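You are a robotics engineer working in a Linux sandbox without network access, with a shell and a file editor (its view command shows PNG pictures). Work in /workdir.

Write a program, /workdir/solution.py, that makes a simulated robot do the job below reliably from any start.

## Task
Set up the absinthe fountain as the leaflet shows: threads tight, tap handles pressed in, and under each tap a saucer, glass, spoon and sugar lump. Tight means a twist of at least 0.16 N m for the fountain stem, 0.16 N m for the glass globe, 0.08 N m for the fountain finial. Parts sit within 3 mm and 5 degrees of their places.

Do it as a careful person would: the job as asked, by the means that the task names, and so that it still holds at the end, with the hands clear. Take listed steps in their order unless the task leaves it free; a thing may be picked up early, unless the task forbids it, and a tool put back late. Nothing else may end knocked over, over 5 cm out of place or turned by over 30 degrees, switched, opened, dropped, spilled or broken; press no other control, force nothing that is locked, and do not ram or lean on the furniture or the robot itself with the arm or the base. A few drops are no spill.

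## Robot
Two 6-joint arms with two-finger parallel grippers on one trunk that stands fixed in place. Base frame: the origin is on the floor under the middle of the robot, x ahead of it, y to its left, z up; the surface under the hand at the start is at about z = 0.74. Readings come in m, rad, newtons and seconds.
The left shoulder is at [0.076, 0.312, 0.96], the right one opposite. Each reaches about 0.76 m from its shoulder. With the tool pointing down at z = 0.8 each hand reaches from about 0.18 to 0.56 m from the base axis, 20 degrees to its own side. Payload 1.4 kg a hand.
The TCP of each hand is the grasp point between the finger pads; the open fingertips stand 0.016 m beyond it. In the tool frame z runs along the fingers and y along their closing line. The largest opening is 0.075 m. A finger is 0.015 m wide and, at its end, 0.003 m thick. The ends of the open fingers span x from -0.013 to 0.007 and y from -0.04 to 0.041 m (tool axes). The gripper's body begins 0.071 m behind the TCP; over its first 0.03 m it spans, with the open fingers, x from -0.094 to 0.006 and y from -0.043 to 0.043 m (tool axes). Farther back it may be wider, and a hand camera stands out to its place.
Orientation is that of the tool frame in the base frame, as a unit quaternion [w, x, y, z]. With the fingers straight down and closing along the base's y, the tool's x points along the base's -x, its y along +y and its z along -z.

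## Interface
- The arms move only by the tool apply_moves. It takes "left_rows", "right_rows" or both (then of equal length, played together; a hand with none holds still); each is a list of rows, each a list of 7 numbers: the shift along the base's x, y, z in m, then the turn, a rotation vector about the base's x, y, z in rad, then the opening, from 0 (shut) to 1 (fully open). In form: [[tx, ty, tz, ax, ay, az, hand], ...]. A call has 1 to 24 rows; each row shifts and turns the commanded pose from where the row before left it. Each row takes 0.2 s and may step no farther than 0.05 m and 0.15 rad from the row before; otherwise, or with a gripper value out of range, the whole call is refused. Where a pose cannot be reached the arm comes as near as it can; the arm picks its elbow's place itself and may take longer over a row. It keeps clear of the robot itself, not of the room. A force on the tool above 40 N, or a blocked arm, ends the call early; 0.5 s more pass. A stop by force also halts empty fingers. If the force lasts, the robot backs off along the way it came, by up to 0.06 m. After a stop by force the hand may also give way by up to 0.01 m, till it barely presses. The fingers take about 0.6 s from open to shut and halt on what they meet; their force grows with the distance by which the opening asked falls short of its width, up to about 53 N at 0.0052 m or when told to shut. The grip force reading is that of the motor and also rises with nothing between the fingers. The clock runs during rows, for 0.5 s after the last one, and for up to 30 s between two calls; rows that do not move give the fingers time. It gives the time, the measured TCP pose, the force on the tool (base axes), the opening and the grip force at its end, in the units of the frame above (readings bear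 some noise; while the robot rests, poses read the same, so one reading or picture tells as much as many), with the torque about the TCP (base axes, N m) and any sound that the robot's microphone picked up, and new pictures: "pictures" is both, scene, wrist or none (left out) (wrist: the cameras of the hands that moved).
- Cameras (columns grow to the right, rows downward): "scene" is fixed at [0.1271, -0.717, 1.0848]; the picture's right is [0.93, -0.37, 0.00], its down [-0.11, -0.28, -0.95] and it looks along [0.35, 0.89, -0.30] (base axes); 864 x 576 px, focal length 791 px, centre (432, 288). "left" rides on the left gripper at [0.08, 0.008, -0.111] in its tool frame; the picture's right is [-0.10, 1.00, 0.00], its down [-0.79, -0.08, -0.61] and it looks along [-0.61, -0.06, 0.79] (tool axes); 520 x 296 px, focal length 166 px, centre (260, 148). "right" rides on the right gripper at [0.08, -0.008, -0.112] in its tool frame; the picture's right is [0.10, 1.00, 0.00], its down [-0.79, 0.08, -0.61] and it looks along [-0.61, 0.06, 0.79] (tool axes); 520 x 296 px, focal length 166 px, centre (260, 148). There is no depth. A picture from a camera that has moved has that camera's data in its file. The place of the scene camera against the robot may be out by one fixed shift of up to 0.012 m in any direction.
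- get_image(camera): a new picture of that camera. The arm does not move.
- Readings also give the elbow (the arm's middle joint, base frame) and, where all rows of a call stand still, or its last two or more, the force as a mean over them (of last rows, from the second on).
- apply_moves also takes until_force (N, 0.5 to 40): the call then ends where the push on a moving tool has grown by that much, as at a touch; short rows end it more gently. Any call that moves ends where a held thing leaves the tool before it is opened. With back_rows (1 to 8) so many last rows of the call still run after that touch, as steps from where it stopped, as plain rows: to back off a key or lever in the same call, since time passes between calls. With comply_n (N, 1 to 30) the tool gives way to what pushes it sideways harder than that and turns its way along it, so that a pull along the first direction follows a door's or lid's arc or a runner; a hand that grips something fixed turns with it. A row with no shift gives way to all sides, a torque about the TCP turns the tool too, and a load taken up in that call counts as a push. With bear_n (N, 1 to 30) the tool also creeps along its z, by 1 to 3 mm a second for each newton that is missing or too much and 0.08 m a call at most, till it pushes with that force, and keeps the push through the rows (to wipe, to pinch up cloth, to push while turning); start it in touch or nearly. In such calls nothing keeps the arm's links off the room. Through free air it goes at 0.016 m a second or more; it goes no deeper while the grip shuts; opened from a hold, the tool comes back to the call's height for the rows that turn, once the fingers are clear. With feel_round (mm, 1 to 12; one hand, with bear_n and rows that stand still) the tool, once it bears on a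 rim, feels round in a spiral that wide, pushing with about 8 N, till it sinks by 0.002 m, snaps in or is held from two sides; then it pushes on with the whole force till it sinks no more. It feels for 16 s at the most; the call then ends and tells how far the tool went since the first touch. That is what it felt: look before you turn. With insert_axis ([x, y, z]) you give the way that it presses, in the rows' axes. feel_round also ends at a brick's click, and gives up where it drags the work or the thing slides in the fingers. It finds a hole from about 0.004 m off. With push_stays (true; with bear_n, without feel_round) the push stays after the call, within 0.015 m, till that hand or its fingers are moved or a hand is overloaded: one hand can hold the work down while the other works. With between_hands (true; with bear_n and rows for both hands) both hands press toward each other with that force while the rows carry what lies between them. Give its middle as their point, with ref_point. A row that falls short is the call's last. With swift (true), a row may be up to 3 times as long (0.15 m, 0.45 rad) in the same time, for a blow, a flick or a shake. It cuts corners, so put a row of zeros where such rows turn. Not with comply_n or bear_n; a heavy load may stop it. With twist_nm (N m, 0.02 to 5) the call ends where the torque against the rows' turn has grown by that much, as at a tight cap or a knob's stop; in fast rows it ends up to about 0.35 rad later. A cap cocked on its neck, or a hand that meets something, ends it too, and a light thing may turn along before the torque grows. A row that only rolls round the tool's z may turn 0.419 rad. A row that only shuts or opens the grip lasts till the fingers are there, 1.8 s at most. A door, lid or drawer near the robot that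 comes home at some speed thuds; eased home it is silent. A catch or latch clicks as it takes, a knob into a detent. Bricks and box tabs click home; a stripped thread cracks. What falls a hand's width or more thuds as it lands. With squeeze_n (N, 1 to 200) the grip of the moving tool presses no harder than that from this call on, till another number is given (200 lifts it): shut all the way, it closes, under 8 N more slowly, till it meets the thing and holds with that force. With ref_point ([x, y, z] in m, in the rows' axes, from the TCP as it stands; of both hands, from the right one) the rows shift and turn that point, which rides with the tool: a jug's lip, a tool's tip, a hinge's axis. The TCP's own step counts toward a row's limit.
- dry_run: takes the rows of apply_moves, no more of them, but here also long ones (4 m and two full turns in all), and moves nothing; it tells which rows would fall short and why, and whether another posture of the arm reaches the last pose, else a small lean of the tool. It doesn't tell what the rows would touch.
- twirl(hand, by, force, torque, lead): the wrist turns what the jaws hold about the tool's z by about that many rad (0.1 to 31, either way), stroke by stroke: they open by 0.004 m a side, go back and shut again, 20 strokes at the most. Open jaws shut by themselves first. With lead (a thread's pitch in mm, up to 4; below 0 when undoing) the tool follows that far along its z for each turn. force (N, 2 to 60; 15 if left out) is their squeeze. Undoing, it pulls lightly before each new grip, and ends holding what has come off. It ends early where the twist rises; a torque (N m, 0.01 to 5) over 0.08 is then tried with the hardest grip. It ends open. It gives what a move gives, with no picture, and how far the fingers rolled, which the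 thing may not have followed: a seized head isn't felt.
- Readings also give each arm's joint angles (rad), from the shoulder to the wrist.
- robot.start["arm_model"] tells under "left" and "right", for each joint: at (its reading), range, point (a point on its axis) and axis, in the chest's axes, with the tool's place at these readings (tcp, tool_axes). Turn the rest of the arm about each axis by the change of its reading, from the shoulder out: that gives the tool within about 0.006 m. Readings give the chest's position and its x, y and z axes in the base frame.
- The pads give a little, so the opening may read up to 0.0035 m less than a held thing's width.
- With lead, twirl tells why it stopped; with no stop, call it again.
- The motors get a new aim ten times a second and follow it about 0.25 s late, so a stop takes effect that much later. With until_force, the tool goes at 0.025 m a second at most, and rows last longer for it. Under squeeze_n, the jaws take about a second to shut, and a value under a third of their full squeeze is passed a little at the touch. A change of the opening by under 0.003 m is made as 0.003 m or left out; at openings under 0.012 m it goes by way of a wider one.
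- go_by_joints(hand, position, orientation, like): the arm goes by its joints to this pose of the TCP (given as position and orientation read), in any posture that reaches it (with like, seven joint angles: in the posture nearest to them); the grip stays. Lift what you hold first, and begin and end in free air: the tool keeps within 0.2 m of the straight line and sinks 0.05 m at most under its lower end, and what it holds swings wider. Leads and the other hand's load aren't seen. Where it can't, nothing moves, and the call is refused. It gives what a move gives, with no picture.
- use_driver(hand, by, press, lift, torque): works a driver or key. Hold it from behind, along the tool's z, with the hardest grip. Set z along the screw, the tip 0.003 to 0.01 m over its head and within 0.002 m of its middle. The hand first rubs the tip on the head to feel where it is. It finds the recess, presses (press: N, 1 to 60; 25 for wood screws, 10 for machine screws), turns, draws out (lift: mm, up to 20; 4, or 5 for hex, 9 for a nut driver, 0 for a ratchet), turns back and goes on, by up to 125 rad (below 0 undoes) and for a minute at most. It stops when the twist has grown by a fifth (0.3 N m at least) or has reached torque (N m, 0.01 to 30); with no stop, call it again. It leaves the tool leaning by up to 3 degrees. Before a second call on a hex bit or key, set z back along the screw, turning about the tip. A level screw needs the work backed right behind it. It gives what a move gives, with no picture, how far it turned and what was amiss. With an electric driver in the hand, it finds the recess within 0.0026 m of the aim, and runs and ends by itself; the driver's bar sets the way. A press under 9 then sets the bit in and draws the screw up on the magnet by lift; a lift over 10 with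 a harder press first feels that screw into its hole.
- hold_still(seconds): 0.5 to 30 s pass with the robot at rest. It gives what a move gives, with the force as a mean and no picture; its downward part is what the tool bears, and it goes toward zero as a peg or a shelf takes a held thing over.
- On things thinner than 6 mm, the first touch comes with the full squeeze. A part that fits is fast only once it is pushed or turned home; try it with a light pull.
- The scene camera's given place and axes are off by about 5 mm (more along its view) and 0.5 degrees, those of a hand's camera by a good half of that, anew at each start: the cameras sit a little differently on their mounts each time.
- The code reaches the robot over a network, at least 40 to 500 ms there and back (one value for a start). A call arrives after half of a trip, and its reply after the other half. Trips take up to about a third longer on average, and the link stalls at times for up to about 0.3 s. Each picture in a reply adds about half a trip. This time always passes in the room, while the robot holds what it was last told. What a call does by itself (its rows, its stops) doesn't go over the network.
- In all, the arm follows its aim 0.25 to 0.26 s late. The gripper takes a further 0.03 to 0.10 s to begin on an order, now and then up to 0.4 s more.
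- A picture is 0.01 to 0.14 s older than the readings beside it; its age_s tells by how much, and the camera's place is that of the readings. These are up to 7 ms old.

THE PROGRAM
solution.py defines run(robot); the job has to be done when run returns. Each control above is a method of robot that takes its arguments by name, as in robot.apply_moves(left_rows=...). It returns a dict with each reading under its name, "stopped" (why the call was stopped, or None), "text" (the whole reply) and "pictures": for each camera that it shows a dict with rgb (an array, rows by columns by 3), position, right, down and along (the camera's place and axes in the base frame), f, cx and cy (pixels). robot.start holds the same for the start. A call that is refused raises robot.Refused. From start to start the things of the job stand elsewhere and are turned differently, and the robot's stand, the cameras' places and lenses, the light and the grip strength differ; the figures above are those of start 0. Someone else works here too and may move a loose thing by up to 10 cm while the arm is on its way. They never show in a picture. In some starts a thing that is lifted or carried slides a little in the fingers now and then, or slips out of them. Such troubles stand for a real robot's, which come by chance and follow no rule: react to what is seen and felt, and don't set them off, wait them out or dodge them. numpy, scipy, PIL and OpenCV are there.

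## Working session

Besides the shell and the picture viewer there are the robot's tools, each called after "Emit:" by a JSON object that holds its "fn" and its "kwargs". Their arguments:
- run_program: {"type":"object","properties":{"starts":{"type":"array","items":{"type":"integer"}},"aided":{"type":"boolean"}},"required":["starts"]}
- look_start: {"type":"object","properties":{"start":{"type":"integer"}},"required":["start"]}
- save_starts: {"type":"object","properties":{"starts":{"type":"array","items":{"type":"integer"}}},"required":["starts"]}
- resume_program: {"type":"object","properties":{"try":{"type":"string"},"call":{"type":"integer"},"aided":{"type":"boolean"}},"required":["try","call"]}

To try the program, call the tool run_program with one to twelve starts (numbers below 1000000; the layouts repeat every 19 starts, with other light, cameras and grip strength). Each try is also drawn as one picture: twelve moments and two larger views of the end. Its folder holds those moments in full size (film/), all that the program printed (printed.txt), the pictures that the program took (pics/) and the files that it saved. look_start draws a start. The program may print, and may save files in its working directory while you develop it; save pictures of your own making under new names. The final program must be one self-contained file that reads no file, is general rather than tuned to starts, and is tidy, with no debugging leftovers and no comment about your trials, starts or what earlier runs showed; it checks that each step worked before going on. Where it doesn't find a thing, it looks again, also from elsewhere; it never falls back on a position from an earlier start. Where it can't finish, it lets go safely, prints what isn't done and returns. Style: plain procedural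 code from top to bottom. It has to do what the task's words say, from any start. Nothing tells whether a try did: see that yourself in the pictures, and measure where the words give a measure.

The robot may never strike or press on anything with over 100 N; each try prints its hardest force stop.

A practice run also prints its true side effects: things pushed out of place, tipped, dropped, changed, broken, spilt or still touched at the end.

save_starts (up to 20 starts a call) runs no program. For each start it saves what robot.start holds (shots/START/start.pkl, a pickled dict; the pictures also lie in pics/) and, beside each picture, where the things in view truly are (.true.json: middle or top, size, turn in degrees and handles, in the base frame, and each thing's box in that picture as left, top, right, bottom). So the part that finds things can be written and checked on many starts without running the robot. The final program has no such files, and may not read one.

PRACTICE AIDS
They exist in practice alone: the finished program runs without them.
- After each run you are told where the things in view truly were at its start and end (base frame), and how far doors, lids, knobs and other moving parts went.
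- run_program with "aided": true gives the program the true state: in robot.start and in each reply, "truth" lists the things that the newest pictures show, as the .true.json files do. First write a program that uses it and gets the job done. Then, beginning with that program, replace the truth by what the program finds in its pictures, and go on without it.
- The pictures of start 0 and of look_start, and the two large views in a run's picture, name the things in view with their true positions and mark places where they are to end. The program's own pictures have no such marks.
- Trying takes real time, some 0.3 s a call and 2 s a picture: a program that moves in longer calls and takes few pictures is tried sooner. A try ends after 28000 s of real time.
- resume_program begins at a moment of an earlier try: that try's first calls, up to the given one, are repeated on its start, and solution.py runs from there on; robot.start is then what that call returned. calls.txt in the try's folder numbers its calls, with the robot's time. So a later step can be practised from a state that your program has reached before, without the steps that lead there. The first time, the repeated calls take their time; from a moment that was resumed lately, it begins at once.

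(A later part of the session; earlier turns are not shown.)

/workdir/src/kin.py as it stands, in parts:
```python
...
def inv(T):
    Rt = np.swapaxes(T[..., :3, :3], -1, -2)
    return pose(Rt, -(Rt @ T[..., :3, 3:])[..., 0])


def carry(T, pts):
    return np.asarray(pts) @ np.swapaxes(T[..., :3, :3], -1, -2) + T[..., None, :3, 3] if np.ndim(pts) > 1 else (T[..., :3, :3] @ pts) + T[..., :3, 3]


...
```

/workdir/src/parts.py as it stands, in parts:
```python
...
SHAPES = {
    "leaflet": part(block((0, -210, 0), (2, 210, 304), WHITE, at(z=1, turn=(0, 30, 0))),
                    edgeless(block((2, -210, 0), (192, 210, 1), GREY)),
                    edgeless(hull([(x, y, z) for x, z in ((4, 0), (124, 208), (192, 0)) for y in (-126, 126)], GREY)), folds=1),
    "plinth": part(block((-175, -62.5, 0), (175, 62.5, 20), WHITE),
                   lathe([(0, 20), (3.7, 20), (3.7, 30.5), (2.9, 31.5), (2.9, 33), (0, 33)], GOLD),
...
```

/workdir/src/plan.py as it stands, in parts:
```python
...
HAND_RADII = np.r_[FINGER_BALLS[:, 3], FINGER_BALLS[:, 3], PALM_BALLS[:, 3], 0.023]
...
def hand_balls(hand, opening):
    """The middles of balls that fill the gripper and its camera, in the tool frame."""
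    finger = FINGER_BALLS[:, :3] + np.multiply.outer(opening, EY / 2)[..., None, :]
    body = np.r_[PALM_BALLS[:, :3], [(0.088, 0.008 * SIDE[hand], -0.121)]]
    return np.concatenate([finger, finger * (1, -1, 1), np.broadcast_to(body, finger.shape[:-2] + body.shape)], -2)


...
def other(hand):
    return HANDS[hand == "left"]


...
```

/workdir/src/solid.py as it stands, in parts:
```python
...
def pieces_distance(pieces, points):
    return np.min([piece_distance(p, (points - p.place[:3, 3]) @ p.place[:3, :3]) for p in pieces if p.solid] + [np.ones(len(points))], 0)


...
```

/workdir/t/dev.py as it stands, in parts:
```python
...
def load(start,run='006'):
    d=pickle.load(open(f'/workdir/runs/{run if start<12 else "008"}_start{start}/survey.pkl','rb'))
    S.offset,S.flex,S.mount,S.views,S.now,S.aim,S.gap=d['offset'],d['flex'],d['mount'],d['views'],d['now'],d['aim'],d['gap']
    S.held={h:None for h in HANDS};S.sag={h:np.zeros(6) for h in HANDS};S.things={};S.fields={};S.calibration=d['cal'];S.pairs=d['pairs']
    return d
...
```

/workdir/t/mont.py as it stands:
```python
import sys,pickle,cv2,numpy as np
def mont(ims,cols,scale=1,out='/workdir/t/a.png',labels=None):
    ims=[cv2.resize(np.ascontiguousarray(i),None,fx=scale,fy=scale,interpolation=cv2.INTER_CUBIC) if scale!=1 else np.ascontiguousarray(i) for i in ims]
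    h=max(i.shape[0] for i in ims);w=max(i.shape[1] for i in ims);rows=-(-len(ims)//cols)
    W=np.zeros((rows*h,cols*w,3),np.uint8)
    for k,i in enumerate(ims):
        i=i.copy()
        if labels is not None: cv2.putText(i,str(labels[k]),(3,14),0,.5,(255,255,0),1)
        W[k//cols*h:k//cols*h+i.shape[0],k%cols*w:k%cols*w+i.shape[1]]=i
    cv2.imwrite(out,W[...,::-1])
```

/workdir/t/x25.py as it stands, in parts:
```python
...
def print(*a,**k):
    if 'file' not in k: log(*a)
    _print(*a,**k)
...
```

```bash
cd /workdir; cat src/plan.py; cat t/mk.py t/x25.py t/sum.py t/ov.py
```

```text
FINGER_LAYERS = [(14.5, -9, 3), (10.5, -12, 4), (6, -16, 5), (0.5, -21, 6.5), (-6, -27, 8.5), (-14, -35, 11),
                 (-24, -44, 14), (-36, -58, 18), (-50, -90, 24), (-62, -94, 24)]
FINGER_BALLS = np.array([(x, thick / 2, z, thick / 2) for z, back, thick in FINGER_LAYERS
                         for x in np.linspace(6 - thick / 2, back + thick / 2, 5 if z > -45 else 7)]) / 1000
PALM_BALLS = np.array([(x, y, -82, 17) for x in (-9, -32, -56, -79) for y in (-32, -11, 11, 32)]
                      + [(-44, 0, z, 35) for z in (-110, -135, -160)] + [(-82, 0, -105, 19)]
                      + [(x, 0, -120, 10) for x in (-4, 10, 24, 38, 52, 66)]) / 1000
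ARM_BALLS = [(1, [(0, 0, z, 0.045) for z in (0.08, 0.14, 0.2)] + [(0, 0, UPPER, 0.058)]),
             (2, [(x, 0, FORE_Z, 0.043) for x in (0.05, 0.1, 0.15, 0.2)] + [(FORE_X, 0, FORE_Z, 0.047)]),
             (3, [(0.035, 0, 0.02, 0.044), (WRIST, 0, 0.058, 0.047), (WRIST, 0, 0.005, 0.046)])]
ARM_COUNT = sum(len(balls) for _, balls in ARM_BALLS)
HAND_RADII = np.r_[FINGER_BALLS[:, 3], FINGER_BALLS[:, 3], PALM_BALLS[:, 3], 0.023]
RADII = np.r_[[ball[3] for _, balls in ARM_BALLS for ball in balls], HAND_RADII]
JOINT_REACH = np.array([0.55, 0.6, 0.45, 0.28, 0.2, 0.13])


def hand_balls(hand, opening):
    """The middles of balls that fill the gripper and its camera, in the tool frame."""
    finger = FINGER_BALLS[:, :3] + np.multiply.outer(opening, EY / 2)[..., None, :]
    body = np.r_[PALM_BALLS[:, :3], [(0.088, 0.008 * SIDE[hand], -0.121)]]
    return np.concatenate([finger, finger * (1, -1, 1), np.broadcast_to(body, finger.shape[:-2] + body.shape)], -2)


def arm_balls(hand, q, opening):
    frames = links(hand, q)
    return np.concatenate([carry(frames[k], np.array(b)[:, :3]) for k, b in ARM_BALLS] + [carry(frames[5], hand_balls(hand, opening))], -2)


def other(hand):
    return HANDS[hand == "left"]


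def world_pose(thing):
    return thing.pose if thing.hand is None else tool(thing.hand) @ thing.in_hand


def room_for(points, radii, skip=(), cap=0.03):
    """Least distance from each row of balls to the things in the room."""
    flat, sizes = points.reshape(-1, 3), np.broadcast_to(radii, points.shape[:-1]).ravel()
    least = np.full(len(flat), cap)
    low, high = flat.T - sizes - cap, flat.T + sizes + cap
    lowest, highest = low.min(1), high.max(1)
    for name, thing in S.things.items():
        if name in skip or thing.absent:
            continue
        corners = carry(thing.pose, thing.shape.corners)
        a, b = corners.min(0), corners.max(0)
        if (a < highest).all() and (b > lowest).all():
            near = np.nonzero((low[2] < b[2]) & (high[1] > a[1]) & (low[1] < b[1]) & (high[0] > a[0]) & (low[0] < b[0]) & (high[2] > a[2]))[0]
            local = (flat[near] - thing.pose[:3, 3]) @ thing.pose[:3, :3]
            least[near] = np.minimum(least[near], pieces_distance(thing.shape.pieces, local) - sizes[near])
    return least.reshape(points.shape[:-1]).min(-1)


def room_between(points, radii, others):
    """Least distance from each row of balls to the balls of the other arm."""
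    flat = points.reshape(-1, 3)
    least = np.full(len(flat), np.inf)
    near = np.nonzero(((flat > others.min(0) - 0.15) & (flat < others.max(0) + 0.15)).all(1))[0]
    for some in np.array_split(near, len(near) // 8000 + 1):
        square = (flat[some] ** 2).sum(1) + (others ** 2).sum(1)[:, None] - 2 * others @ flat[some].T
        least[some] = (np.sqrt(np.maximum(square, 0)) - RADII[:, None]).min(0)
    return (least.reshape(points.shape[:-1]) - radii).min(-1)


def clearance(hand, q, opening=None, skip=(), load="skin", partner=True):
    """Room left round an arm and what it holds, for each row of true joint angles."""
    q, held = np.atleast_2d(q), S.held[hand]
    points = arm_balls(hand, q, max(S.gap[hand], gap(hand)) if opening is None else opening)
    skip = tuple(skip) + ((held.name,) if held else ())
    x, y, z = np.moveaxis(points[:, ARM_COUNT:], -1, 0)
    body = np.minimum(np.hypot(x - 0.06, y - 0.3 * SIDE[hand]) - 0.05, x - np.where(z < 0.87, 0.14, 0.09))
    result = np.minimum(room_for(points, RADII, skip), (body - HAND_RADII).min(1))
    cargo = carry(fk(hand, q) @ held.in_hand, getattr(held.shape, load)) if held and load else None
    if cargo is not None:
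        result = np.minimum(result, np.minimum(room_for(cargo, 0.0, skip), cargo[..., 0].min(1) - 0.14))
    if partner:
        others = arm_balls(other(hand), joints(other(hand)), gap(other(hand)))
        result = np.minimum(result, room_between(points, RADII, others))
        if cargo is not None:
            result = np.minimum(result, room_between(cargo[:, ::2], 0.002, others))
    return result


def within_limits(q):
    return np.minimum(q - Q_LOW, Q_HIGH - q).min(-1) - 0.03


def laden_room(hand, q, form, places):
    """The room that is left when a load makes the arm sag: an arm too far off its command counts as blocked."""
    told = told_joints(hand, q, weight_torque(hand, q, form, places))
    return np.minimum(within_limits(told), 12 * (MAX_LAG - norm(fk(hand, told)[..., :3, 3] - fk(hand, q)[..., :3, 3], axis=-1)))


def solve(hand, T):
    """True joint angles for true tool poses, with the room that the limits leave (below 0: out of reach)."""
    q, inside = ik(hand, T)
    stretch = np.where(inside < np.minimum(q - Q_LOW, Q_HIGH - q).min(-1), inside, 1.0)
    room = np.minimum(within_limits(q - S.offset[hand]), np.minimum(stretch, q[..., 2] - 0.36))
    held = S.held[hand]
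    return q, np.minimum(room, laden_room(hand, q, held.shape, T @ held.in_hand)) if held else room


def between(a, b, step=0.012):
    return np.linspace(a, b, int(np.abs(b - a) @ JOINT_REACH / step) + 2)


def detours(hand, nodes, start, goal, count=40):
    """Joint angles to try on a way round: some near the nodes of a search, some with the arm drawn in or up."""
    T = fk(hand, nodes[np.int32(len(nodes) * np.sqrt(rng.uniform(size=count)))])
    reach, sway, lift, back = rng.choice([0.0, 0.4, 1.0, 2.0], (4, count, 1))
    shifts = (0.012 + 0.025 * reach) * rng.normal(size=(count, 3)) + 0.035 * lift * EZ - 0.035 * back * T[:, :3, 2]
    near = pose(rot(0.13 * sway * rng.normal(size=(count, 3))) @ T[:, :3, :3], T[:, :3, 3] + shifts)
    q = start + np.clip(rng.uniform(-0.3, 1.3, (count, 1)), 0, 1) * (goal - start)
    q[:, 1:5] += rng.uniform(0.6, 1.1, (count, 1)) * (rng.uniform((-0.6, 0.7, 0.2, 1.1), (-0.1, 1.9, 1.4, 2.0), (count, 4)) - q[:, 1:5])
    q, room = solve(hand, np.concatenate([near, fk(hand, q + 0.15 * sway * rng.normal(size=q.shape))]))
    return rng.permutation(q[room > 0])


def route(hand, goal, margin, skip, care):
    """A path of joint angles from where the arm is to the goal that keeps clear of everything known, or None.

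    Two trees of clear moves are grown from its ends till they meet. Near an end that is tight, and with less care, less than the margin will do.
    """
    ends = np.array([joints(hand), goal])
    tips, tight = fk(hand, ends)[:, :3, 3], np.minimum(clearance(hand, ends, skip=skip, load="sparse") - 0.002, margin * care)

    def clear(q):
        away = norm(fk(hand, q)[:, None, :3, 3] - tips, axis=-1) + 0.05 * np.abs(q[:, None] - ends).max(-1)
        return clearance(hand, q, skip=skip, load="sparse") >= np.minimum((tight + 0.13 * care * away).min(1), margin * (1 + care) / 2)

    def farthest(pairs, step):
        lines = [between(a, b, step) for a, b in pairs]
        fine = np.split(clear(np.concatenate(lines)), np.cumsum([len(line) for line in lines])[:-1])
        return [line[max(np.argmin(np.r_[good, False]) - 1, 0)] for line, good in zip(lines, fine)]

    def free(a, b):
        return all((farthest([(a, b)], step)[0] == b).all() for step in (0.08, 0.012))

    def grow(tree, targets):
        nearest = [min(tree, key=lambda path: np.abs(path[-1] - q) @ JOINT_REACH) for q in targets]
        paths = [path + [q] for path, q in zip(nearest, farthest([(path[-1], q) for path, q in zip(nearest, targets)], 0.013 + margin * care / 2))]
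        tree += [path for path in paths if np.abs(path[-1] - path[-2]) @ JOINT_REACH > 0.02]
        return paths

    if free(*ends):
        return ends[1:]
    trees = [[[end]] for end in ends]
    for turn in range(int(12 / care)):
        targets = detours(hand, np.array([path[-1] for path in trees[turn % 2]]), *ends)[:24]
        targets = targets[clear(targets)][:6] if len(targets) else targets
        grown = grow(trees[turn % 2], targets) if len(targets) else []
        met = [a + b[-2::-1] for a, b in zip(grown, grown and grow(trees[1 - turn % 2], [a[-1] for a in grown])) if (a[-1] == b[-1]).all()]
        for path in sorted(met, key=lambda path: (np.abs(np.diff(path, axis=0)) @ JOINT_REACH).sum()):
            path = path[::-1] if turn % 2 else path
            for k in range(len(path) - 2, 0, -1):
                if free(path[k - 1], path[k + 1]):
                    del path[k]
            if clearance(hand, np.concatenate([between(a, b, 0.006) for a, b in zip(path, path[1:])]), skip=skip).min() > min(tight.min() - 0.002, 0.003):
                return np.array(path[1:])
    return None


def plan_route(hand, goal, margin, skip=()):
    paths = (route(hand, goal, margin, skip, care) for care in (1, 0.5, 0.25, 0.15))
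    return next((path for path in paths if path is not None), None)


def go(hand, path, speed=1.0):
    find_aim(hand)
    S.sag[hand] = np.zeros(6)
    stopped = follow(hand, path, speed)
    if stopped and norm(tool(hand)[:3, 3] - fk(hand, path[-1])[:3, 3]) > 0.02:
        raise Trouble(f"the {hand} arm was held up: {stopped}")


def travel(hand, goal, speed=1.0, margin=0.02, skip=()):
    """Moves by a clear route to true joint angles."""
    find_aim(hand)
    path = plan_route(hand, goal, margin, skip)
    if path is None:
        raise Trouble(f"no clear way for the {hand} arm")
    go(hand, path, speed)


def shifted(T, shifts):
    return pose(T[:3, :3], T[:3, 3] + shifts)


def way_out(hand, T, opening, loaded=False, skip=()):
    """The best short straight way by which the tool gets clear from a tight place, or what it holds gets to where it can rise.

    It gives the shifts along that way and a cost, or None.
    """
    back = -T[:3, 2]
    ways = [unit(back + k * up()) * length for k in (0, 0.5, 1.5, 50) for length in (0.03, 0.055)]
    ways += [unit(back + k * T[:3, 0]) * 0.04 for k in (-0.7, 0.7)]
    if loaded:
        ways = ways[2:8] + [length * (axis_turn(2, a) @ unit((1, 0, rise))) for a in np.arange(18) * np.pi / 9
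                            for rise, length in ((0.08, 0.07), (0.15, 0.13), (0.4, 0.1), (1, 0.06))]
    shifts = np.array(ways)[:, None] * np.array([0.06, 0.15, 0.3, 0.45, 0.6, 0.8, 1])[:, None] + loaded * 0.002 * up()
    first = clearance(hand, solve(hand, T)[0], opening, skip, partner=False)[0]
    q, reach = solve(hand, shifted(T, shifts))
    for some in np.split(np.arange(len(ways)), [6] if loaded else []):
        some = some[reach[some].min(1) > 0]
        some = some[clearance(hand, q[some, -1], opening, skip, partner=False) > 0.006] if len(some) else some
        if len(some) and loaded:
            cargo = carry(shifted(T, shifts[some, -1:] + np.outer((0.02, 0.04, 0.07), up())) @ S.held[hand].in_hand, S.held[hand].shape.skin[::2])
            some = some[room_for(cargo, 0.0, (*skip, S.held[hand].name)).min(1) > 0.004]
        if len(some):
            room = clearance(hand, q[some].reshape(-1, 6), opening, skip, partner=False).reshape(len(some), -1)
            cost = 60 * (0.02 - np.minimum(room[:, -1], 0.02)) + 100 * (0.008 - np.minimum(room, 0.008)).mean(1) + 3 * norm(shifts[some, -1], axis=1)
            cost[room.min(1) < min(first - 0.001, 0.002)] = np.inf
            if cost.min() < (1.0 if loaded and some[0] < 6 else np.inf):
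                return Bag(shifts=shifts[some[cost.argmin()]], cost=cost.min())
    return None


def add_thing(name, form, place):
    S.things[name] = Bag(name=name, kind=name.rstrip(" 12"), shape=form, pose=place, hand=None, in_hand=None, grip=None, since=0.0,
                         parent=None, seat=None, lost=False, absent=False, done=False, misses=0, off=np.zeros(3))
    return S.things[name]


def hand_mask(view):
    """Where the hand hides the room in its own camera's picture."""
    mask = np.zeros(view.rgb.shape[:2], np.uint8)
    pixels, depth = project(view, carry(view.tool, hand_balls(view.hand, view.gap)[:-7]))
    for (u, v), d, r in zip(pixels, depth, HAND_RADII):
        cv2.circle(mask, (int(u), int(v)), int((r + 0.002) / d * view.f * 1.1), 1, -1)
    return mask
import sys
parts=["import os\nos.environ['OPENBLAS_NUM_THREADS']='1'\n"]+[open(f'/workdir/src/{m}.py').read().strip('\n') for m in open('/workdir/src/ORDER').read().split()]
parts+=[open('/workdir/t/'+f).read() for f in sys.argv[1:]]
open('/workdir/solution.py','w').write('\n\n\n'.join(parts)+'\n')
_survey=survey
def survey():
    V=_survey();log('survey done cpu %.0f'%time.process_time())
    pickle.dump([{a:(cv2.imencode('.png',b)[1] if a in('rgb','mask') else b) for a,b in v.__dict__.items()} for v in V],open('views.pkl','wb'));return V
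_stock=take_stock
def take_stock(V): _stock(V);checkpoint('stock')
_print=print
def print(*a,**k):
    if 'file' not in k: log(*a)
    _print(*a,**k)
def main(robot):
    whole(Counted(robot));checkpoint('end')
import sys,re,glob
for d in sorted(glob.glob(f'/workdir/runs/{sys.argv[1]}*'),key=lambda s:int(s.split('start')[1])):
    out=[];L=open(d+'/log.txt').read().split('\n')
    for l in L:
        m=re.match(r'\s*(\d+) +(.*)',l)
        if not m:
            if 'Error' in l: out.append(l[:60])
            continue
        t,x=m.groups()
        if x.startswith('====='):
            w=x.split()
            if w[1]=='tighten': out.append('T')
            elif w[1]=='aside': out.append('aside')
            else: out.append((w[1][:3]+(w[2] if w[2] in '12' else ''))+('' if w[-1]=='final' else '>'))
        elif x.startswith(('TROUBLE','REVIEW')): out.append('{%s %s%s}'%(t,'R:'*x.startswith('R'),re.sub(r'\bthe ','',x.split(' ',1)[1])[:34]))
        elif 'found' in x and x[0]=='[': out.append('f'+x.split()[2][1:])
        elif x.startswith('#') and re.search('thud|crack|blocked|force|left the tool',x): out.append('<%s %s>'%(t,re.search('thud|crack|blocked|force|left the tool',x).group()))
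        elif x.startswith(('Stopped','The fountain','end cpu')): out.append('|'+t+' '+x)
    s=' '.join(out)
    for _ in range(3): s=re.sub(r'(\{\d+ ([^}]*)\}\**) \{\d+ \2\}',r'\1*',s)
    s=re.sub(r'(<\d+ left the tool> ?)+','<left> ',s)
    print(d.split('/')[-1],s)
import sys,glob,cv2
sys.path.insert(0,'/workdir/t');from mont import mont
fs=sorted(glob.glob('/workdir/runs/%s/ov/*.jpg'%sys.argv[1]))
if len(sys.argv)>2: fs=[fs[i] for i in eval(sys.argv[2]) if i<len(fs)]
mont([cv2.imread(f)[...,::-1] for f in fs],int(sys.argv[3]) if len(sys.argv)>3 else 4)
```

```bash
cd /workdir; python3 t/sum.py 039; for k in 26; do awk '/===== globe/{p=1} /checkpoint globe_started/{p=0} p' runs/039_start$k/log.txt | cut -c1-190; done
```

```text
039_start19 ste> ste T bar was glo {780 globe met something over its seat} <815 blocked> T <left> {1123 plinth is not where it was put} f.62 han1> han1 han2> han2 gua {1553 guard sits off its place} gua> gua fin T {1796 a pose is out of right arm's reach} T {1805 lid is not where it was} f.70 T lid sau1 sau2 {2576 saucer 2 was not between fingers} f.59 sau2 gla1 {2697 glass 1 is not where it was} f.34 gla1 gla2 {2893 glass 2 was not between fingers} f.37 gla2 {3037 glass 2 sits off its place} gla2 spo1 spo2 sug1 sug2 {3599 R:glass 2 sits off its place} {3599 no grip is within reach}******* {3599 no grip is within reach}** |3599 Stopped: no grip is within reach. |3697 end cpu 280
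039_start20 ste> ste T bar was glo {859 globe did not go in}* T han1 <1339 blocked> <1342 blocked> <1345 thud> {1367 plinth is not where it was put} f.54 {1462 handle 1 is not where it was put} f.10 f.13 f.10 f.14 |1761 Stopped: the handle 1 cannot be found. |1773 end cpu 122
039_start22 ste T bar was glo T han1> han1 {1398 handle 1 sits off its place} han1 han2> han2 gua fin {1753 finial is not where it was} f.51 fin T lid {2383 a pose is out of left arm's reach} lid> lid sau1 sau2 gla1 {2769 glass 1 was not between fingers} f.36 gla1 {2809 glass 1 lies otherwise than was th} gla1 {2862 glass 1 moved in fingers} gla2 {3005 glass 2 moved in fingers} spo1 spo2 sug1 sug2> sug2 {3581 sugar 2 sits off its place} sug2 |3921 The fountain is set up. |3921 end cpu 281
039_start24 ste T bar was glo {757 globe moved in fingers} {778 globe met something over its seat} T han1 han2> han2 {1366 handle 2 did not go in}* gua <left> {1547 guard slipped out of fingers} f.39 gua fin T lid sau1 sau2 gla1 gla2 {2658 glass 2 was not between fingers} f.40 gla2 {2782 glass 2 sits off its place} gla2 spo1 {2974 spoon 1 sits off its place} spo1 spo2 sug1 sug2> sug2 {3433 R:glass 1 sits off its place} {3519 R:spoon 2 sits off its place} sug1> {3567 no grip is within reach}******* {3567 no grip is within reach}** |3567 Stopped: no grip is within reach. |3592 end cpu 214
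039_start26 ste T bar {700 bar did not go in} was glo {859 globe met something over its seat}*** {1013 globe did not go in}* T han1> han1 han2 gua fin {1740 finial was not between fingers} f.57 fin <1779 force> {1794 finial was not between fingers} f.62 fin {1840 finial was not between fingers} f.60 fin {1908 finial was not between fingers} f.58 fin T lid sau1 sau2 gla1 {2799 glass 1 lies otherwise than was th} gla1 {2820 glass 1 was not between fingers} f.27 gla1 {2865 glass 1 was not between fingers} f.23 gla1 {2912 glass 1 was not between fingers} f.24 gla1 {2963 glass 1 lies otherwise than was th} gla1 {2976 glass 1 is not where it was} f.26 gla1 {3034 glass 1 was not between fingers}     if time.process_time()>700 or LOST[0]>LOST[1]: raise Run RuntimeError: cpu RuntimeError: cpu |3034 end cpu 147
039_start32 ste> ste {236 stem lies otherwise than was thoug} ste <left> {254 stem slipped out of fingers} f.74 ste T bar was glo {850 globe is not where it was} f.31 glo <left> {928 globe slipped out of fingers} f.25 glo {983 globe lies otherwise than was thou} glo {1005 globe was not between fingers} f.27 glo {1201 globe did not go in} T han1 {1729 handle 1 did not go in} han2> han2 gua> gua {2087 guard sits off its place} gua fin {2202 finial is not where it was} f.49 fin T lid sau1 sau2 gla1 {3034 glass 1 lies otherwise than was th} gla1 {3054 glass 1 was not between fingers} f.41 gla1 {3098 glass 1 lies otherwise than was th} gla1 {3116 glass 1 was not between fingers} f.41 gla1 {3170 glass 1 lies otherwise than was th} gla1 {3192 glass 1 was not between fingers} f.32 gla1 {3250 glass 1 lies otherwise than was th} gla1 {3275 glass 1 was not between fingers}     if time.process_time()>700 or LOST[0]>LOST[1]: raise Run RuntimeError: cpu RuntimeError: cpu |3275 end cpu 163
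  808 ===== globe right c3.2 at [  0.    0.  134.7] w67/75 p30/6 to [386.4 142.9 992.2] final
  818   [64] place globe d[-0.9 0.6 0.5] r[-0.2 0.1 -0.8] sup [62] [89]
  820   [65] place globe d[-2.7 -1.1 0.4] r[-0.6 0.2 -2.4] sup [56 62] [ 87 103]
  827   [66] place globe d[0. 0. 0.2] r[-0.7 0.2 -0.5] sup [56 60 51] [ 85 110 115]
  832   shut, expected 67.1 F[ 0.1 -0.   0.6] M[-0.07, -0.05, 0.03] gap 66.1 grip 34
  836   [67] hold globe d[-0.4 0.6 -1.5] r[-0.  0.2 0.1] sup [2] [110]
  836   [68] hold again globe d[0.5 -0.2 -2.2] r[0. 0. -0.] sup [63] [104]
  849   [69] hold globe d[1.8 0.1 -0.2] r[0. -1.5 -0.2] sup [44 31] [100 168]
  849   [70] align globe d[0.2 -0.7 -0.2] r[0.1 -0.6 -0.2] sup [46 33] [ 99 169]
  849   [72] align bar d[-0.8 -1.2 -0.3] r[-0. -0. -0.4] sup [ 0 52] [  0 226]
  852   settle blocked [ 0.8  5.7 -0.2] [ -6.7  11.7 -20. ] F[-1.1 -5.4 -1.3] M[-0.23, 0.04, 0.07] gap 65.2 grip 33
  856   settle blocked [-0.7  4.3 -4.1] [-1.1 13.3 -9.5] F[-0.8 -4.9 -1.7] M[-0.23, 0.08, 0.08] gap 65.2 grip 33
  859 TROUBLE the globe met something over its seat
  868   [74] hold globe d[4.4 0.1 -8. ] r[-0.1 3.2 0.2] sup [37 28] [ 96 226]
  868   [75] align globe d[0.3 0.3 -0.6] r[-0.1 0.4 0.2] sup [39 29] [ 95 211]
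  868   [77] align bar d[0.1 0.1 0.4] r[0.1 -0.  0.2] sup [18 41] [ 57 203]
  868   settle blocked [ 4.1 23.2 -0. ] [ 0.2 14.3  7.4] F[ 0.5 -2.  -1.2] M[-0.24, 0.08, 0.01] gap 65.2 grip 33
  873   settle blocked [ 4.5 16.8 -3.3] [ 3.  16.7 -2.3] F[-0.9 -5.3 -1.1] M[-0.34, 0.14, -0.03] gap 65.2 grip 33
  876 TROUBLE the globe met something over its seat
  885   [79] hold globe d[3.9 -0.1 -9.7] r[0.  2.9 -0. ] sup [39 21] [ 94 200]
  885   [80] align globe d[0.9 0.3 -1.9] r[-0.1 1.3 0.3] sup [45 21] [ 92 203]
  885   [82] align bar d[-0.3 -0.3 -0.3] r[0. -0. -0.1] sup [ 0 50] [  0 211]
  892   settle blocked [ 7.5  2.3 -9.6] [  1.1  -0.8 -21.3] F[-4.7 -6.7 -3.8] M[-0.1, 0.03, 0.01] gap 65.2 grip 33
  895   settle blocked [  6.    2.5 -13.3] [  4.    2.2 -13.3] F[-0.9 -3.3  1.6] M[-0.3, 0.1, -0.02] gap 65.2 grip 33
  898 TROUBLE the globe met something over its seat
  906   [84] hold globe d[1.2 0.1 -3.9] r[-0.1 2.5 0.2] sup [45 25] [ 95 216]
  906   [85] align globe d[0.  0.5 -0.8] r[-0.1 0.8 0.2] sup [44 25] [ 96 220]
  906   [87] align bar d[0.5 -0.4 -0.4] r[-0. -0.  0.2] sup [ 0 42] [  0 166]
  916   settle blocked [-1.5 -6.3 -7.3] [-12.9   2.2 -23.6] F[ 0.4 -3.7  0.4] M[-0.31, 0.05, 0.04] gap 65.2 grip 33
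  919 TROUBLE the globe met something over its seat
  927   [89] hold globe d[2.9  0.7 -11. ] r[-0.1 3.5 0.2] sup [40 22] [ 97 157]
  927   [90] align globe d[0.6 0.3 -1.3] r[-0.  0.8 0.2] sup [46 20] [ 99 156]
  927   [92] align bar d[0.5 0.9 -0.1] r[0. -0. -0.1] sup [ 0 45] [  0 204]
  936   settle blocked [4.9 2.  3.7] [12.8  9.8  0.5] F[-3.5 -4.9 -3.3] M[-0.27, 0.15, 0.03] gap 65.2 grip 34
  941   settle blocked [ 4.5  1.5 -1.1] [12.3  5.8 -4.8] F[-3.6 -5.3 -2.7] M[-0.26, 0.15, 0.05] gap 65.2 grip 32
  942   [94] align globe d[0.3 0.7 -1.2] r[-0.1 1.  0.4] sup [35 23] [ 97 147]
  942   [96] align bar d[-0.3 -0.1 0.2] r[-0. -0. -0.1] sup [ 0 45] [  0 210]
  946   settle blocked [4.9 2.8 0.8] [12.7  7.2  1.5] F[-2.1 -3.3 -2.2] M[-0.29, 0.21, 0.06] gap 65.2 grip 33
  950   settle blocked [ 5.6  2.4 -1.3] [ 9.5  5.3 -3.7] F[-1.5 -3.2 -1.3] M[-0.25, 0.22, 0.07] gap 65.2 grip 33
  954   dab [0. 0. 0.] [-6.  -3.1  0.1] h 8.6 mouth 4.6 F[-3.8 -4.7 -3.1] M[-0.26, 0.1, 0.05] gap 65.2 grip 33
  957   settle blocked [4.7 2.9 2. ] [12.1  6.2  8. ] F[-2.6 -3.8 -4.8] M[-0.18, 0.11, 0.12] gap 65.0 grip 33
  963   dab [ 0.1  0.  -0. ] [-4.6 -1.7  0.1] h 7.9 mouth 4.6 F[-4.7 -7.9 -3.2] M[-0.28, 0.17, 0.12] gap 65.2 grip 33
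  967   settle blocked [5.1 4.3 1.4] [13.2  7.9  6.1] F[-2.6 -4.5 -4.6] M[-0.2, 0.12, 0.07] gap 65.0 grip 33
  973   dab [ 0.1  0.  -0. ] [-2.2  1.1  0. ] h 7.9 mouth 4.6 F[-4.  -5.6 -1.7] M[-0.24, 0.19, 0.08] gap 65.2 grip 34
  977   settle blocked [4.  4.2 1.9] [11.   8.5  7.1] F[-3.8 -4.4 -6.7] M[-0.22, 0.1, -0.01] gap 65.0 grip 33
  982   dab [ 0.1  0.  -0. ] [-5.4 -4.2  0.1] h 8.4 mouth 4.6 F[-3.9 -5.  -2.8] M[-0.24, 0.11, 0.07] gap 65.2 grip 33
  985   settle blocked [5.3 2.4 2.8] [12.6  6.5  8.9] F[-1.3 -2.2 -3.4] M[-0.27, 0.13, 0.08] gap 65.0 grip 33
  990   dab [ 0.1  0.  -0. ] [-5.6 -2.5  0.1] h 8.0 mouth 4.6 F[-4.2 -5.4 -3.9] M[-0.25, 0.09, 0.05] gap 65.2 grip 32
  994   settle blocked [3.6 2.1 2.9] [11.5  5.7  8.6] F[-2.8 -3.3 -5.5] M[-0.23, 0.12, 0.06] gap 65.0 grip 33
  998   dab [ 0.1  0.  -0. ] [-5.9 -3.1  0.1] h 7.8 mouth 4.6 F[-3.4 -4.8 -2.5] M[-0.22, 0.13, 0.06] gap 65.0 grip 33
 1002   settle blocked [4.  3.3 2.8] [10.9  7.6  8.6] F[-1.2 -1.8 -3.5] M[-0.21, 0.14, 0.02] gap 65.0 grip 33
 1007   dab [ 0.1  0.  -0. ] [-4.5 -1.9  0.1] h 6.7 mouth 4.6 F[-3.5 -5.7 -1.9] M[-0.28, 0.14, 0.11] gap 65.2 grip 34
 1011   settle blocked [4.8 2.8 2.1] [12.   8.   7.1] F[-1.8 -3.2 -2.7] M[-0.28, 0.19, 0.03] gap 65.0 grip 33
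 1013 TROUBLE the globe did not go in
 1022   [98] hold globe d[-0.6 2.1 -4.5] r[-0.1 2.8 0.7] sup [21 24] [ 98 223]
 1022   [99] align globe d[-0.  0.2 -1.3] r[-0.1 1.  0.2] sup [20 29] [ 97 224]
 1022   [101] align bar d[0.5 0. -0.1] r[-0. -0.  0.2] sup [ 0 48] [  0 161]
 1037   [103] align globe d[-0.5 0.4 1. ] r[-0. -0.4 0.2] sup [18 25] [ 98 217]
 1037   [105] align bar d[0.8 0.3 -0. ] r[-0. -0. -0.] sup [ 0 44] [  0 154]
 1046   dab [0. 0. 0.] [ 0.8  1.2 -0. ] h 6.3 mouth 4.6 F[ 0.7  0.2 -3.7] M[-0.02, -0.01, 0.01] gap 65.0 grip 33
 1056   dab [-0.6 -0.5  0. ] [-1.5  0.1  0. ] h 6.2 mouth 4.6 F[ 2.1  0.8 -2.3] M[-0.07, 0.05, 0.0] gap 65.0 grip 32
 1065   dab [ 0.  -0.7 -0. ] [ 0.  -0.8 -0. ] h 6.3 mouth 4.6 F[-2.2 -2.9 -5.4] M[0.02, 0.04, 0.03] gap 65.2 grip 33
 1072   dab [ 1.4 -0.6 -0. ] [ 2.  -0.1 -0. ] h 6.2 mouth 4.6 F[ 0.9  1.1 -2.2] M[-0.04, 0.05, -0.03] gap 65.2 grip 33
 1081   dab [-0.4  1.1  0. ] [ 0.6  2.1 -0. ] h 6.5 mouth 4.6 F[ 0.9  0.6 -2. ] M[-0.09, 0.07, 0.01] gap 65.2 grip 32
 1092   dab [-0.3  0.3  0. ] [ 0.4  0.6 -0. ] h 6.4 mouth 4.6 F[ 1.2  2.1 -2.2] M[-0.06, 0.04, 0.02] gap 65.2 grip 34
 1100   dab [-1.2 -1.4  0. ] [-1.8 -1.8  0. ] h 11.9 mouth 4.6 F[-0.4 -0.2 -3.5] M[-0.08, 0.0, 0.0] gap 65.2 grip 32
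 1105 TROUBLE the globe did not go in
 1113   [107] hold globe d[1.5 -3.5 -2. ] r[0.2 0.3 -1.3] sup [50 27] [ 99 195]
 1113   [108] align globe d[0.3 -0.2 -0. ] r[0. -0.1 -0.1] sup [52 24] [100 191]
 1113   [110] align bar d[-2.1 -0.3 -0. ] r[0. -0. -0.3] sup [ 0 40] [  0 118]
 1124   [112] align globe d[0.1 0.6 0.1] r[-0. -0.  0.2] sup [43 31] [100 153]
 1124   [114] align bar d[0.1 -0.3 0.4] r[0. -0.  0.1] sup [ 0 36] [  0 116]
 1134   dab [0. 0. 0.] [ 0.7 -0.5 -0. ] h 0.8 mouth 4.6 F[ 0.8  1.1 -4.2] M[-0.06, 0.02, 0.0] gap 65.2 grip 34
 1147   turned [0.7 3.3 0.7] F[-1.1 -2.4  4.6] M[0.02, 0.1, -0.01] gap 65.0 grip 33
 1151   pulled [ 1.3  1.2 -1.1] F[ -2.6  -4.6 -10.1] M[0.22, 0.34, 0.0] gap 65.0 grip 32
 1154   handed [ 1.7  1.7 -0.1] F[-0.2 -2.3 -1.1] M[0.17, -0.2, 0.02] gap 65.0 grip 33
```

```bash
cd /workdir; cat t/dev.py | head -80; cat src/survey.py src/calib.py | head -90
```

```text
import os
os.environ['OPENBLAS_NUM_THREADS']='1'
import sys,pickle,time,glob,json
sys.path.insert(0,'/workdir/t')
for _m in open('/workdir/src/ORDER').read().split():
    exec(compile(open(f'/workdir/src/{_m}.py').read(),f'/workdir/src/{_m}.py','exec'))
from mont import mont
np.set_printoptions(precision=3,suppress=True,linewidth=200)
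def reset():
    for h in HANDS: S.offset[h]=np.zeros(6);S.flex[h]=USUAL_FLEX.copy();S.mount[h]=nominal_mount(h);S.held[h]=None
def truth(start):
    out={}
    for c in ['scene','left','right']:
        for t in json.load(open(f'/workdir/shots/{start%19}/pics/000_{c}.true.json'))['things']:
            out[(t['name'],tuple(t['centre']))]=t
    return list(out.values())
def load(start,run='006'):
    d=pickle.load(open(f'/workdir/runs/{run if start<12 else "008"}_start{start}/survey.pkl','rb'))
    S.offset,S.flex,S.mount,S.views,S.now,S.aim,S.gap=d['offset'],d['flex'],d['mount'],d['views'],d['now'],d['aim'],d['gap']
    S.held={h:None for h in HANDS};S.sag={h:np.zeros(6) for h in HANDS};S.things={};S.fields={};S.calibration=d['cal'];S.pairs=d['pairs']
    return d
def cloud():
    P=S.pairs;V=S.views
    first=np.cumsum([0]+[len(v.spots) for v in V[:30]]);spots=np.concatenate([v.spots for v in V[:30]]);T=np.array([v.pose for v in V])
    a=np.einsum('nij,nj->ni',T[P[:,0],:3,:3],spots[first[P[:,0]]+P[:,1]]);b=np.einsum('nij,nj->ni',T[P[:,2],:3,:3],spots[first[P[:,2]]+P[:,3]])
    ca,cb=T[P[:,0],:3,3],T[P[:,2],:3,3];n=np.cross(a,b);nn=(n*n).sum(1)
    ta=(np.cross(cb-ca,b)*n).sum(1)/nn;tb=(np.cross(cb-ca,a)*n).sum(1)/nn
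    ok=(nn>0.3**2)&(ta>0.05)&(tb>0.05)&(ta<.6)&(tb<.6)
    return ((ca+a*ta[:,None]+cb+b*tb[:,None])/2)[ok]
def rectify(v,T,xs,ys):
    G=np.stack([*np.meshgrid(xs,ys),np.zeros((len(ys),len(xs)))],-1)
    u,d=project(v,G@T[:3,:3].T+T[:3,3]);u=np.float32(u);u[d<.02]=-99
    return cv2.remap(v.rgb,u[...,0],u[...,1],cv2.INTER_CUBIC),cv2.remap(1-hand_mask(v),u[...,0],u[...,1],cv2.INTER_NEAREST)>0,d
def ortho(views,T,xs,ys):
    A=[]
    for v in views:
        im,ok,d=rectify(v,T,xs,ys);A.append(np.where((ok&(d<.5))[...,None],np.float32(im),np.nan))
    import warnings;warnings.simplefilter('ignore')
    return np.uint8(np.nan_to_num(np.nanmedian(A,0)))
def grid(im,xs,ys,step,every=1):
    im=np.ascontiguousarray(im);ov=im.copy()
    for ax,vals in enumerate((xs,ys)):
        for k in range(int(np.ceil(min(vals)/step)),int(np.floor(max(vals)/step))+1):
            p=int(round((k*step-vals[0])/(vals[1]-vals[0])))
            cv2.line(ov,*([(p,0),(p,9999)] if ax==0 else [(0,p),(9999,p)]),(0,255,255) if k%every==0 else (0,140,140),1)
            if k%every==0: cv2.putText(im,'%g'%round(k*step*1000),(p+2,10) if ax==0 else (0,p-2),0,.38,(255,255,0),1);cv2.putText(ov,'%g'%round(k*step*1000),(p+2,10) if ax==0 else (0,p-2),0,.38,(255,255,0),1)
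    return cv2.addWeighted(im,.7,ov,.3,0)
def close():
    load(0);return pickle.load(open('/workdir/runs/007_start0/close.pkl','rb'))
def facing(v,X,up=EZ):
    z=unit(X-v.pose[:3,3]);x=unit(np.cross(z,up));return pose(np.stack([x,np.cross(z,x),z],1),X)
def upgrade(V):
    for v in V:
        if hasattr(v,'tools'): v.mask=hand_mask(v);continue
        P=v.pose.copy();T=v.tool.copy();q=v.q.copy()
        v.time=1.0;v.gaps={v.hand:v.gap,other(v.hand):.075};v.facing=rest_joints(other(v.hand))-S.offset[other(v.hand)];v.facing_torque=np.zeros(6)
        place_view(v);v.pose,v.tool,v.q=P,T,q;v.tools[v.hand]=T;prepare(v)
    return V
def overlay(v,items,X,r,size=380,aspect=.76,up=EZ,skip=()):
    T=facing(v,X,up);xs=np.linspace(-r,r,size);k=int(size*(1-aspect)/2);ys=xs[k:size-k];im=rectify(v,T,xs,ys)[0];eye=v.pose[:3,3]
    for form,place in items:
        e=edges_in(v,form,place,screens_before(v,carry(place,form.centre),form.size,skip),most=600);d=e.points-eye;P=eye+d*(((X-eye)@T[:3,2])/(d@T[:3,2]))[:,None];L=carry(inv(T),P)
        for (x,y,_),o in zip(L,e.outline): cv2.circle(im,(int((x-xs[0])/(xs[1]-xs[0])*16),int((y-ys[0])/(xs[1]-xs[0])*16)),12,(0,255,0) if o else (255,0,255),-1,cv2.LINE_AA,4)
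    return im
def found(s):
    load(s);upgrade(S.views);S.table,P=pickle.load(open(f'/workdir/t/found{s}.pkl','rb'))
    for n,p in P.items(): add_thing(n,SHAPES[n.rstrip(' 12')],p)
    add_thing('room',SURROUNDINGS,S.table)
def topview(scale=450,extra=()):
    im=np.full((int(.75*scale),int(1.45*scale),3),30,np.uint8);px=lambda P:np.int32(np.c_[(.98-P[:,1])*scale,(.88-P[:,0])*scale])
    cv2.fillConvexPoly(im,cv2.convexHull(px(carry(S.table,TABLE.corners))),(70,75,85))
    for h in HANDS:
        for r in (.5,.6,.7): cv2.circle(im,tuple(px(np.array([[.06,.3*SIDE[h]]]))[0]),int(r*scale),(0,110,0) if h=='left' else (110,0,0),1)
    col={GOLD:(230,180,0),STEEL:(170,190,200),GLASS:(90,200,230),WHITE:(235,235,235),WOOD:(150,100,60),RED:(255,0,0),BLUE:(0,0,255),BLACK:(0,0,0),GREY:(120,120,120)}
    A=[(carry(t.pose,t.shape.skin),t.shape.paints) for t in S.things.values() if t.kind in SHAPES]+[(P,np.full(len(P),RED)) for P in extra]
    P=np.concatenate([a for a,_ in A]);M=np.concatenate([m for _,m in A]);o=np.argsort(P[:,2])
    for (u,v),m in zip(px(P[o]),M[o]): cv2.circle(im,(int(u),int(v)),0,col[m],-1)
    return im
def state(run,cp):
    d=pickle.load(open(f'/workdir/runs/{run}/cp_{cp}.pkl','rb'));things=d.pop('things');held=d.pop('held');S.__dict__.update(d);S.things={}
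TABLE_Z = 0.74
SURVEY = {
    "left": [(0.32, 0.40, 0.93, 10, 100, 10), (0.34, 0.50, 0.95, -50, 90, -40), (0.42, 0.61, 0.95, -30, 50, -30),
             (0.40, 0.68, 0.94, 30, 70, 20), (0.45, 0.58, 0.94, 40, 60, -20), (0.32, 0.58, 1.15, 10, 50, 60),
             (0.38, 0.56, 0.93, -10, 40, -10), (0.30, 0.49, 0.93, -10, 55, -70), (0.45, 0.30, 0.93, 30, 45, -40),
             (0.45, 0.33, 0.93, -60, 90, 50), (0.45, 0.11, 0.93, -60, 45, 20), (0.35, 0.11, 0.93, 0, 65, -10),
             (0.35, 0.19, 1.15, 0, 50, 50), (0.36, 0.15, 0.93, 40, 35, 70), (0.42, 0.10, 0.93, -60, 90, -50)],
    "right": [(0.34, -0.35, 0.95, 90, 85, 60), (0.40, -0.38, 0.93, 60, 40, 20), (0.45, -0.28, 0.93, 70, 95, -50),
              (0.41, -0.01, 1.15, 50, 55, -100), (0.39, 0.11, 0.93, 60, 75, -70), (0.43, 0.15, 1.05, 20, 35, -50),
              (0.38, 0.10, 0.93, 60, 40, -100), (0.40, -0.02, 0.93, 40, 70, 20), (0.29, 0.01, 0.95, -40, 90, -30),
              (0.37, 0.11, 0.93, 50, 75, 50), (0.36, -0.03, 0.95, 10, 45, 70), (0.40, -0.20, 0.93, 50, 40, 60),
              (0.46, -0.10, 0.93, 0, 62, 0), (0.46, -0.26, 0.93, 0, 62, 0), (0.33, -0.22, 0.93, 0, 85, 0)]}


def rest_joints(hand):
    return solve(hand, pose(aim(rad(35) * SIDE[hand], rad(75)), (0.27, 0.47 * SIDE[hand], 1.03)))[0]


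def park(hand):
    if np.abs(joints(hand) - rest_joints(hand)).max() > 0.1:
        travel(hand, rest_joints(hand))


def begin(robot):
    S.robot, S.now, S.things, S.fields, S.adrift = robot, robot.start, {}, {}, set()
    for hand in HANDS:
        S.offset[hand], S.flex[hand], S.mount[hand] = np.zeros(6), USUAL_FLEX.copy(), nominal_mount(hand)
        S.held[hand], S.sag[hand], S.gap[hand], S.aim[hand] = None, np.zeros(6), gap(hand), fk(hand, read_joints(hand))
    add_thing("table", shape(block((150, -1500, 0), (1500, 1500, 1000 * TABLE_Z), GREY)), np.eye(4))
    add_thing("unknown", shape(block((200, -1500, 700), (1500, 1500, 885), GREY), block((560, -1500, 700), (1500, 1500, 1020), GREY)), np.eye(4))


def survey():
    """Looks over the table from many sides and calibrates both arms from those pictures."""
    views = []
    park("right")
    for hand in HANDS:
        for k, (x, y, z, *angles) in enumerate(SURVEY[hand]):
            S.gap[hand] = MAX_GAP * (k % 2)
            travel(hand, solve(hand, pose(aim(*rad(angles)), (x, y, z)))[0], 1.05, 0.012)
            send(hand, [aimed(hand)] * 2)
            views.append(snap(hand))
            describe(views[-1])
        park(hand)
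    calibrate(views, match_views(views))
    return views
CAMERA_AXES = [[-0.0976, 0.9952, 0.0], [-0.7868, -0.0772, -0.6123], [-0.6094, -0.0598, 0.7906]]
CAMERA_PLACE = (0.080, 0.0079, -0.1115)
USUAL_FLEX = rad([0.0, 0.042, 0.025, 0.32, 0.62, 0.35])


def nominal_mount(hand):
    s = SIDE[hand]
    u, _, vt = np.linalg.svd(np.array(CAMERA_AXES).T * [[s, 1, 1], [1, s, s], [s, 1, 1]])
    return pose(u @ vt, np.multiply(CAMERA_PLACE, (1, s, 1)))


def snap(hand):
    """A new picture of a hand's camera, with all that is needed to place it."""
    picture = S.robot.get_image(camera=hand)["pictures"][hand]
    view = Bag(hand=hand, rgb=np.asarray(picture["rgb"], np.uint8), f=picture["f"], read=read_joints(hand), gap=gap(hand),
               centre=np.array([picture["cx"], picture["cy"]]) - 0.5, torque=borne_torque(hand),
               time=S.now["clock"], gaps={h: gap(h) for h in HANDS}, facing=read_joints(other(hand)),
               facing_torque=borne_torque(other(hand)))
    place_view(view)
    prepare(view)
    return view


def place_view(view, play=0.0):
    view.q = view.read + S.offset[view.hand] + S.flex[view.hand] * view.torque + play
    view.tool = fk(view.hand, view.q)
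    view.pose = view.tool @ S.mount[view.hand]
    partner = other(view.hand)
    q = view.facing + S.offset[partner] + S.flex[partner] * view.facing_torque
    view.tools = {view.hand: view.tool, partner: fk(partner, q)}
    view.arm = np.c_[arm_balls(partner, q, 0), RADII][np.r_[:ARM_COUNT, -7:0]]


def project(view, points):
    """Pixels and depths of points in the base frame."""
    local = (points - view.pose[:3, 3]) @ view.pose[:3, :3]
    return local[..., :2] / np.maximum(local[..., 2:], 1e-3) * view.f + view.centre, local[..., 2]


def camera_rays(view, pixels):
    return unit(np.concatenate([(pixels - view.centre) / view.f, np.ones(np.shape(pixels)[:-1] + (1,))], -1))


def describe(view):
```

```bash
cd /workdir; sed -n 80,120p t/dev.py | cut -c1-260; cat > t/b1.py <<'EOF'
exec(open('/workdir/t/dev.py').read())
import re
for run in ['039_start%d'%k for k in (19,20,22,24,26,32)]:
    out=[]
    for f in sorted(glob.glob(f'/workdir/runs/{run}/fits/f*.pkl')):
        d=pickle.load(open(f,'rb'))
        if d['what']=='align' and d['hand']:
            v=pickle.load(open(f'/workdir/runs/{run}/fits/v%03d.pkl'%d['views'][0],'rb'))
            h=d['hand'];o=other(h);P=v['tools'][h]@d['place'];form=SHAPES[d['things'][d['name']]['kind']]
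            B=carry(inv(P)@v['tools'][o],hand_balls(o,v['gaps'][o]))
            r=(pieces_distance(form.pieces,B)-HAND_RADII).min()
            if r<.02: out.append('%s %s %.0f'%(f[-7:-4],d['name'],r*1000))
    print(run,out)
EOF
python3 t/b1.py
```

```text
    d=pickle.load(open(f'/workdir/runs/{run}/cp_{cp}.pkl','rb'));things=d.pop('things');held=d.pop('held');S.__dict__.update(d);S.things={}
    for n,t in things.items(): add_thing(n,SURROUNDINGS if n=='room' else SHAPES[n.rstrip(' 12')],t['pose']).__dict__.update(t)
    S.held={h:S.things.get(n) for h,n in held.items()}
    C=pickle.load(open(f'/workdir/runs/{run}/calls.pkl','rb'));S.now=[c[3] for c in C if c[0]<=S.count and c[1]!='get_image'][-1]
    S.views=pickle.load(open(f'/workdir/runs/{run}/views.pkl','rb'));return S.views
def dpose(A,B):
    return 'd%s r%s'%(((B[:3,3]-A[:3,3])*1000).round(1),np.degrees(rotvec(B[:3,:3]@A[:3,:3].T)).round(2))
def fitload(run,k):
    d=sorted(glob.glob(f'/workdir/runs/{run}*'),key=len)[0];f=pickle.load(open(f'{d}/fits/f{k:03d}.pkl','rb'));S.table=f['table'];S.things={};S.fields={}
    for n,t in f['things'].items(): add_thing(n,SURROUNDINGS if n=='room' else SHAPES[t['kind'].replace('ghost ','')],t['pose']).__dict__.update(t)
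    for t in S.things.values(): t.parent=S.things.get(t.parent)
    S.held={h:next((t for t in S.things.values() if t.hand==h),None) for h in HANDS}
    V=[Bag(**{a:(cv2.imdecode(b,-1) if a in('rgb','mask') else b) for a,b in pickle.load(open(f'{d}/fits/v{i:03d}.pkl','rb')).items()}) for i in f['views']]
    return Bag(**f),S.things[f['name']],V
def crop(v,items,X,r,skip=(),n=400):
    z=unit(X-v.pose[:3,3]);x=unit(np.cross(z,EZ));T=pose(np.stack([x,np.cross(z,x),z],1),X);xs=np.linspace(-r,r,n);eye=v.pose[:3,3]
    u=np.float32(project(v,carry(T,np.stack([*np.meshgrid(xs,xs),np.zeros((n,n))],-1)))[0]);im=cv2.remap(v.rgb,u[...,0],u[...,1],cv2.INTER_CUBIC)
    for form,place in items:
        e=edges_in(v,form,place,screens_before(v,carry(place,form.centre),form.size,skip),most=150);d=e.points-eye;L=carry(inv(T),eye+d*(((X-eye)@z)/(d@z))[:,None])
        for a,b,_ in L: cv2.circle(im,(int((a-xs[0])/(xs[1]-xs[0])*16),int((b-xs[0])/(xs[1]-xs[0])*16)),12,(0,255,0),-1,cv2.LINE_AA,4)
    return im
def note(*a): pass
def log(*a): print(*a)
def moment(run,k,cp,count=None):
    """state at fit k of a run (calibration from checkpoint cp), with the fit applied"""
    d=sorted(glob.glob(f'/workdir/runs/{run}*'),key=len)[0];st=int(d.split('start')[-1])
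    if cp: c=pickle.load(open(cp if '/' in cp else f'{d}/cp_{cp}.pkl','rb'))
    else: load(st);c=dict(adrift=set())
    for key in('things','held','last','count'): c.pop(key,0)
    S.__dict__.update(c);f,th,V=fitload(run,k);C=pickle.load(open(f'{d}/calls.pkl','rb'))
    last=[x for x in C if x[1]!='get_image' and x[3]['clock']<=V[-1].time+.01][-1];S.now=last[3];S.aim=last[4]
    if f.hand: th.in_hand=f.place
    else: th.pose=f.place
    return f,th,V
def ghosts():
    G={n:add_thing('ghost '+n,S.things[n].shape,np.eye(4)) for n,p,seat in STEPS[:2]+STEPS[3:6]}
    for n,p,seat in STEPS[:2]+STEPS[3:6]: G[n].pose=(G[p].pose if p in G else S.things[p].pose)@seat;G[n].since=1e9
039_start19 ['067 globe 2', '072 globe 7', '076 globe 2']
039_start20 ['066 globe 5', '070 globe 1']
039_start22 []
039_start24 ['062 globe -2', '067 globe -1', '071 globe -0']
039_start26 ['005 stem 4', '009 stem 6', '026 bar -2', '030 bar 1', '070 globe 2', '075 globe -1', '080 globe 4', '085 globe -0', '090 globe 4', '094 globe 4', '099 globe 9', '103 globe 5', '108 globe 5', '112 globe 6']
039_start32 ['084 globe 12', '088 globe 8']
```

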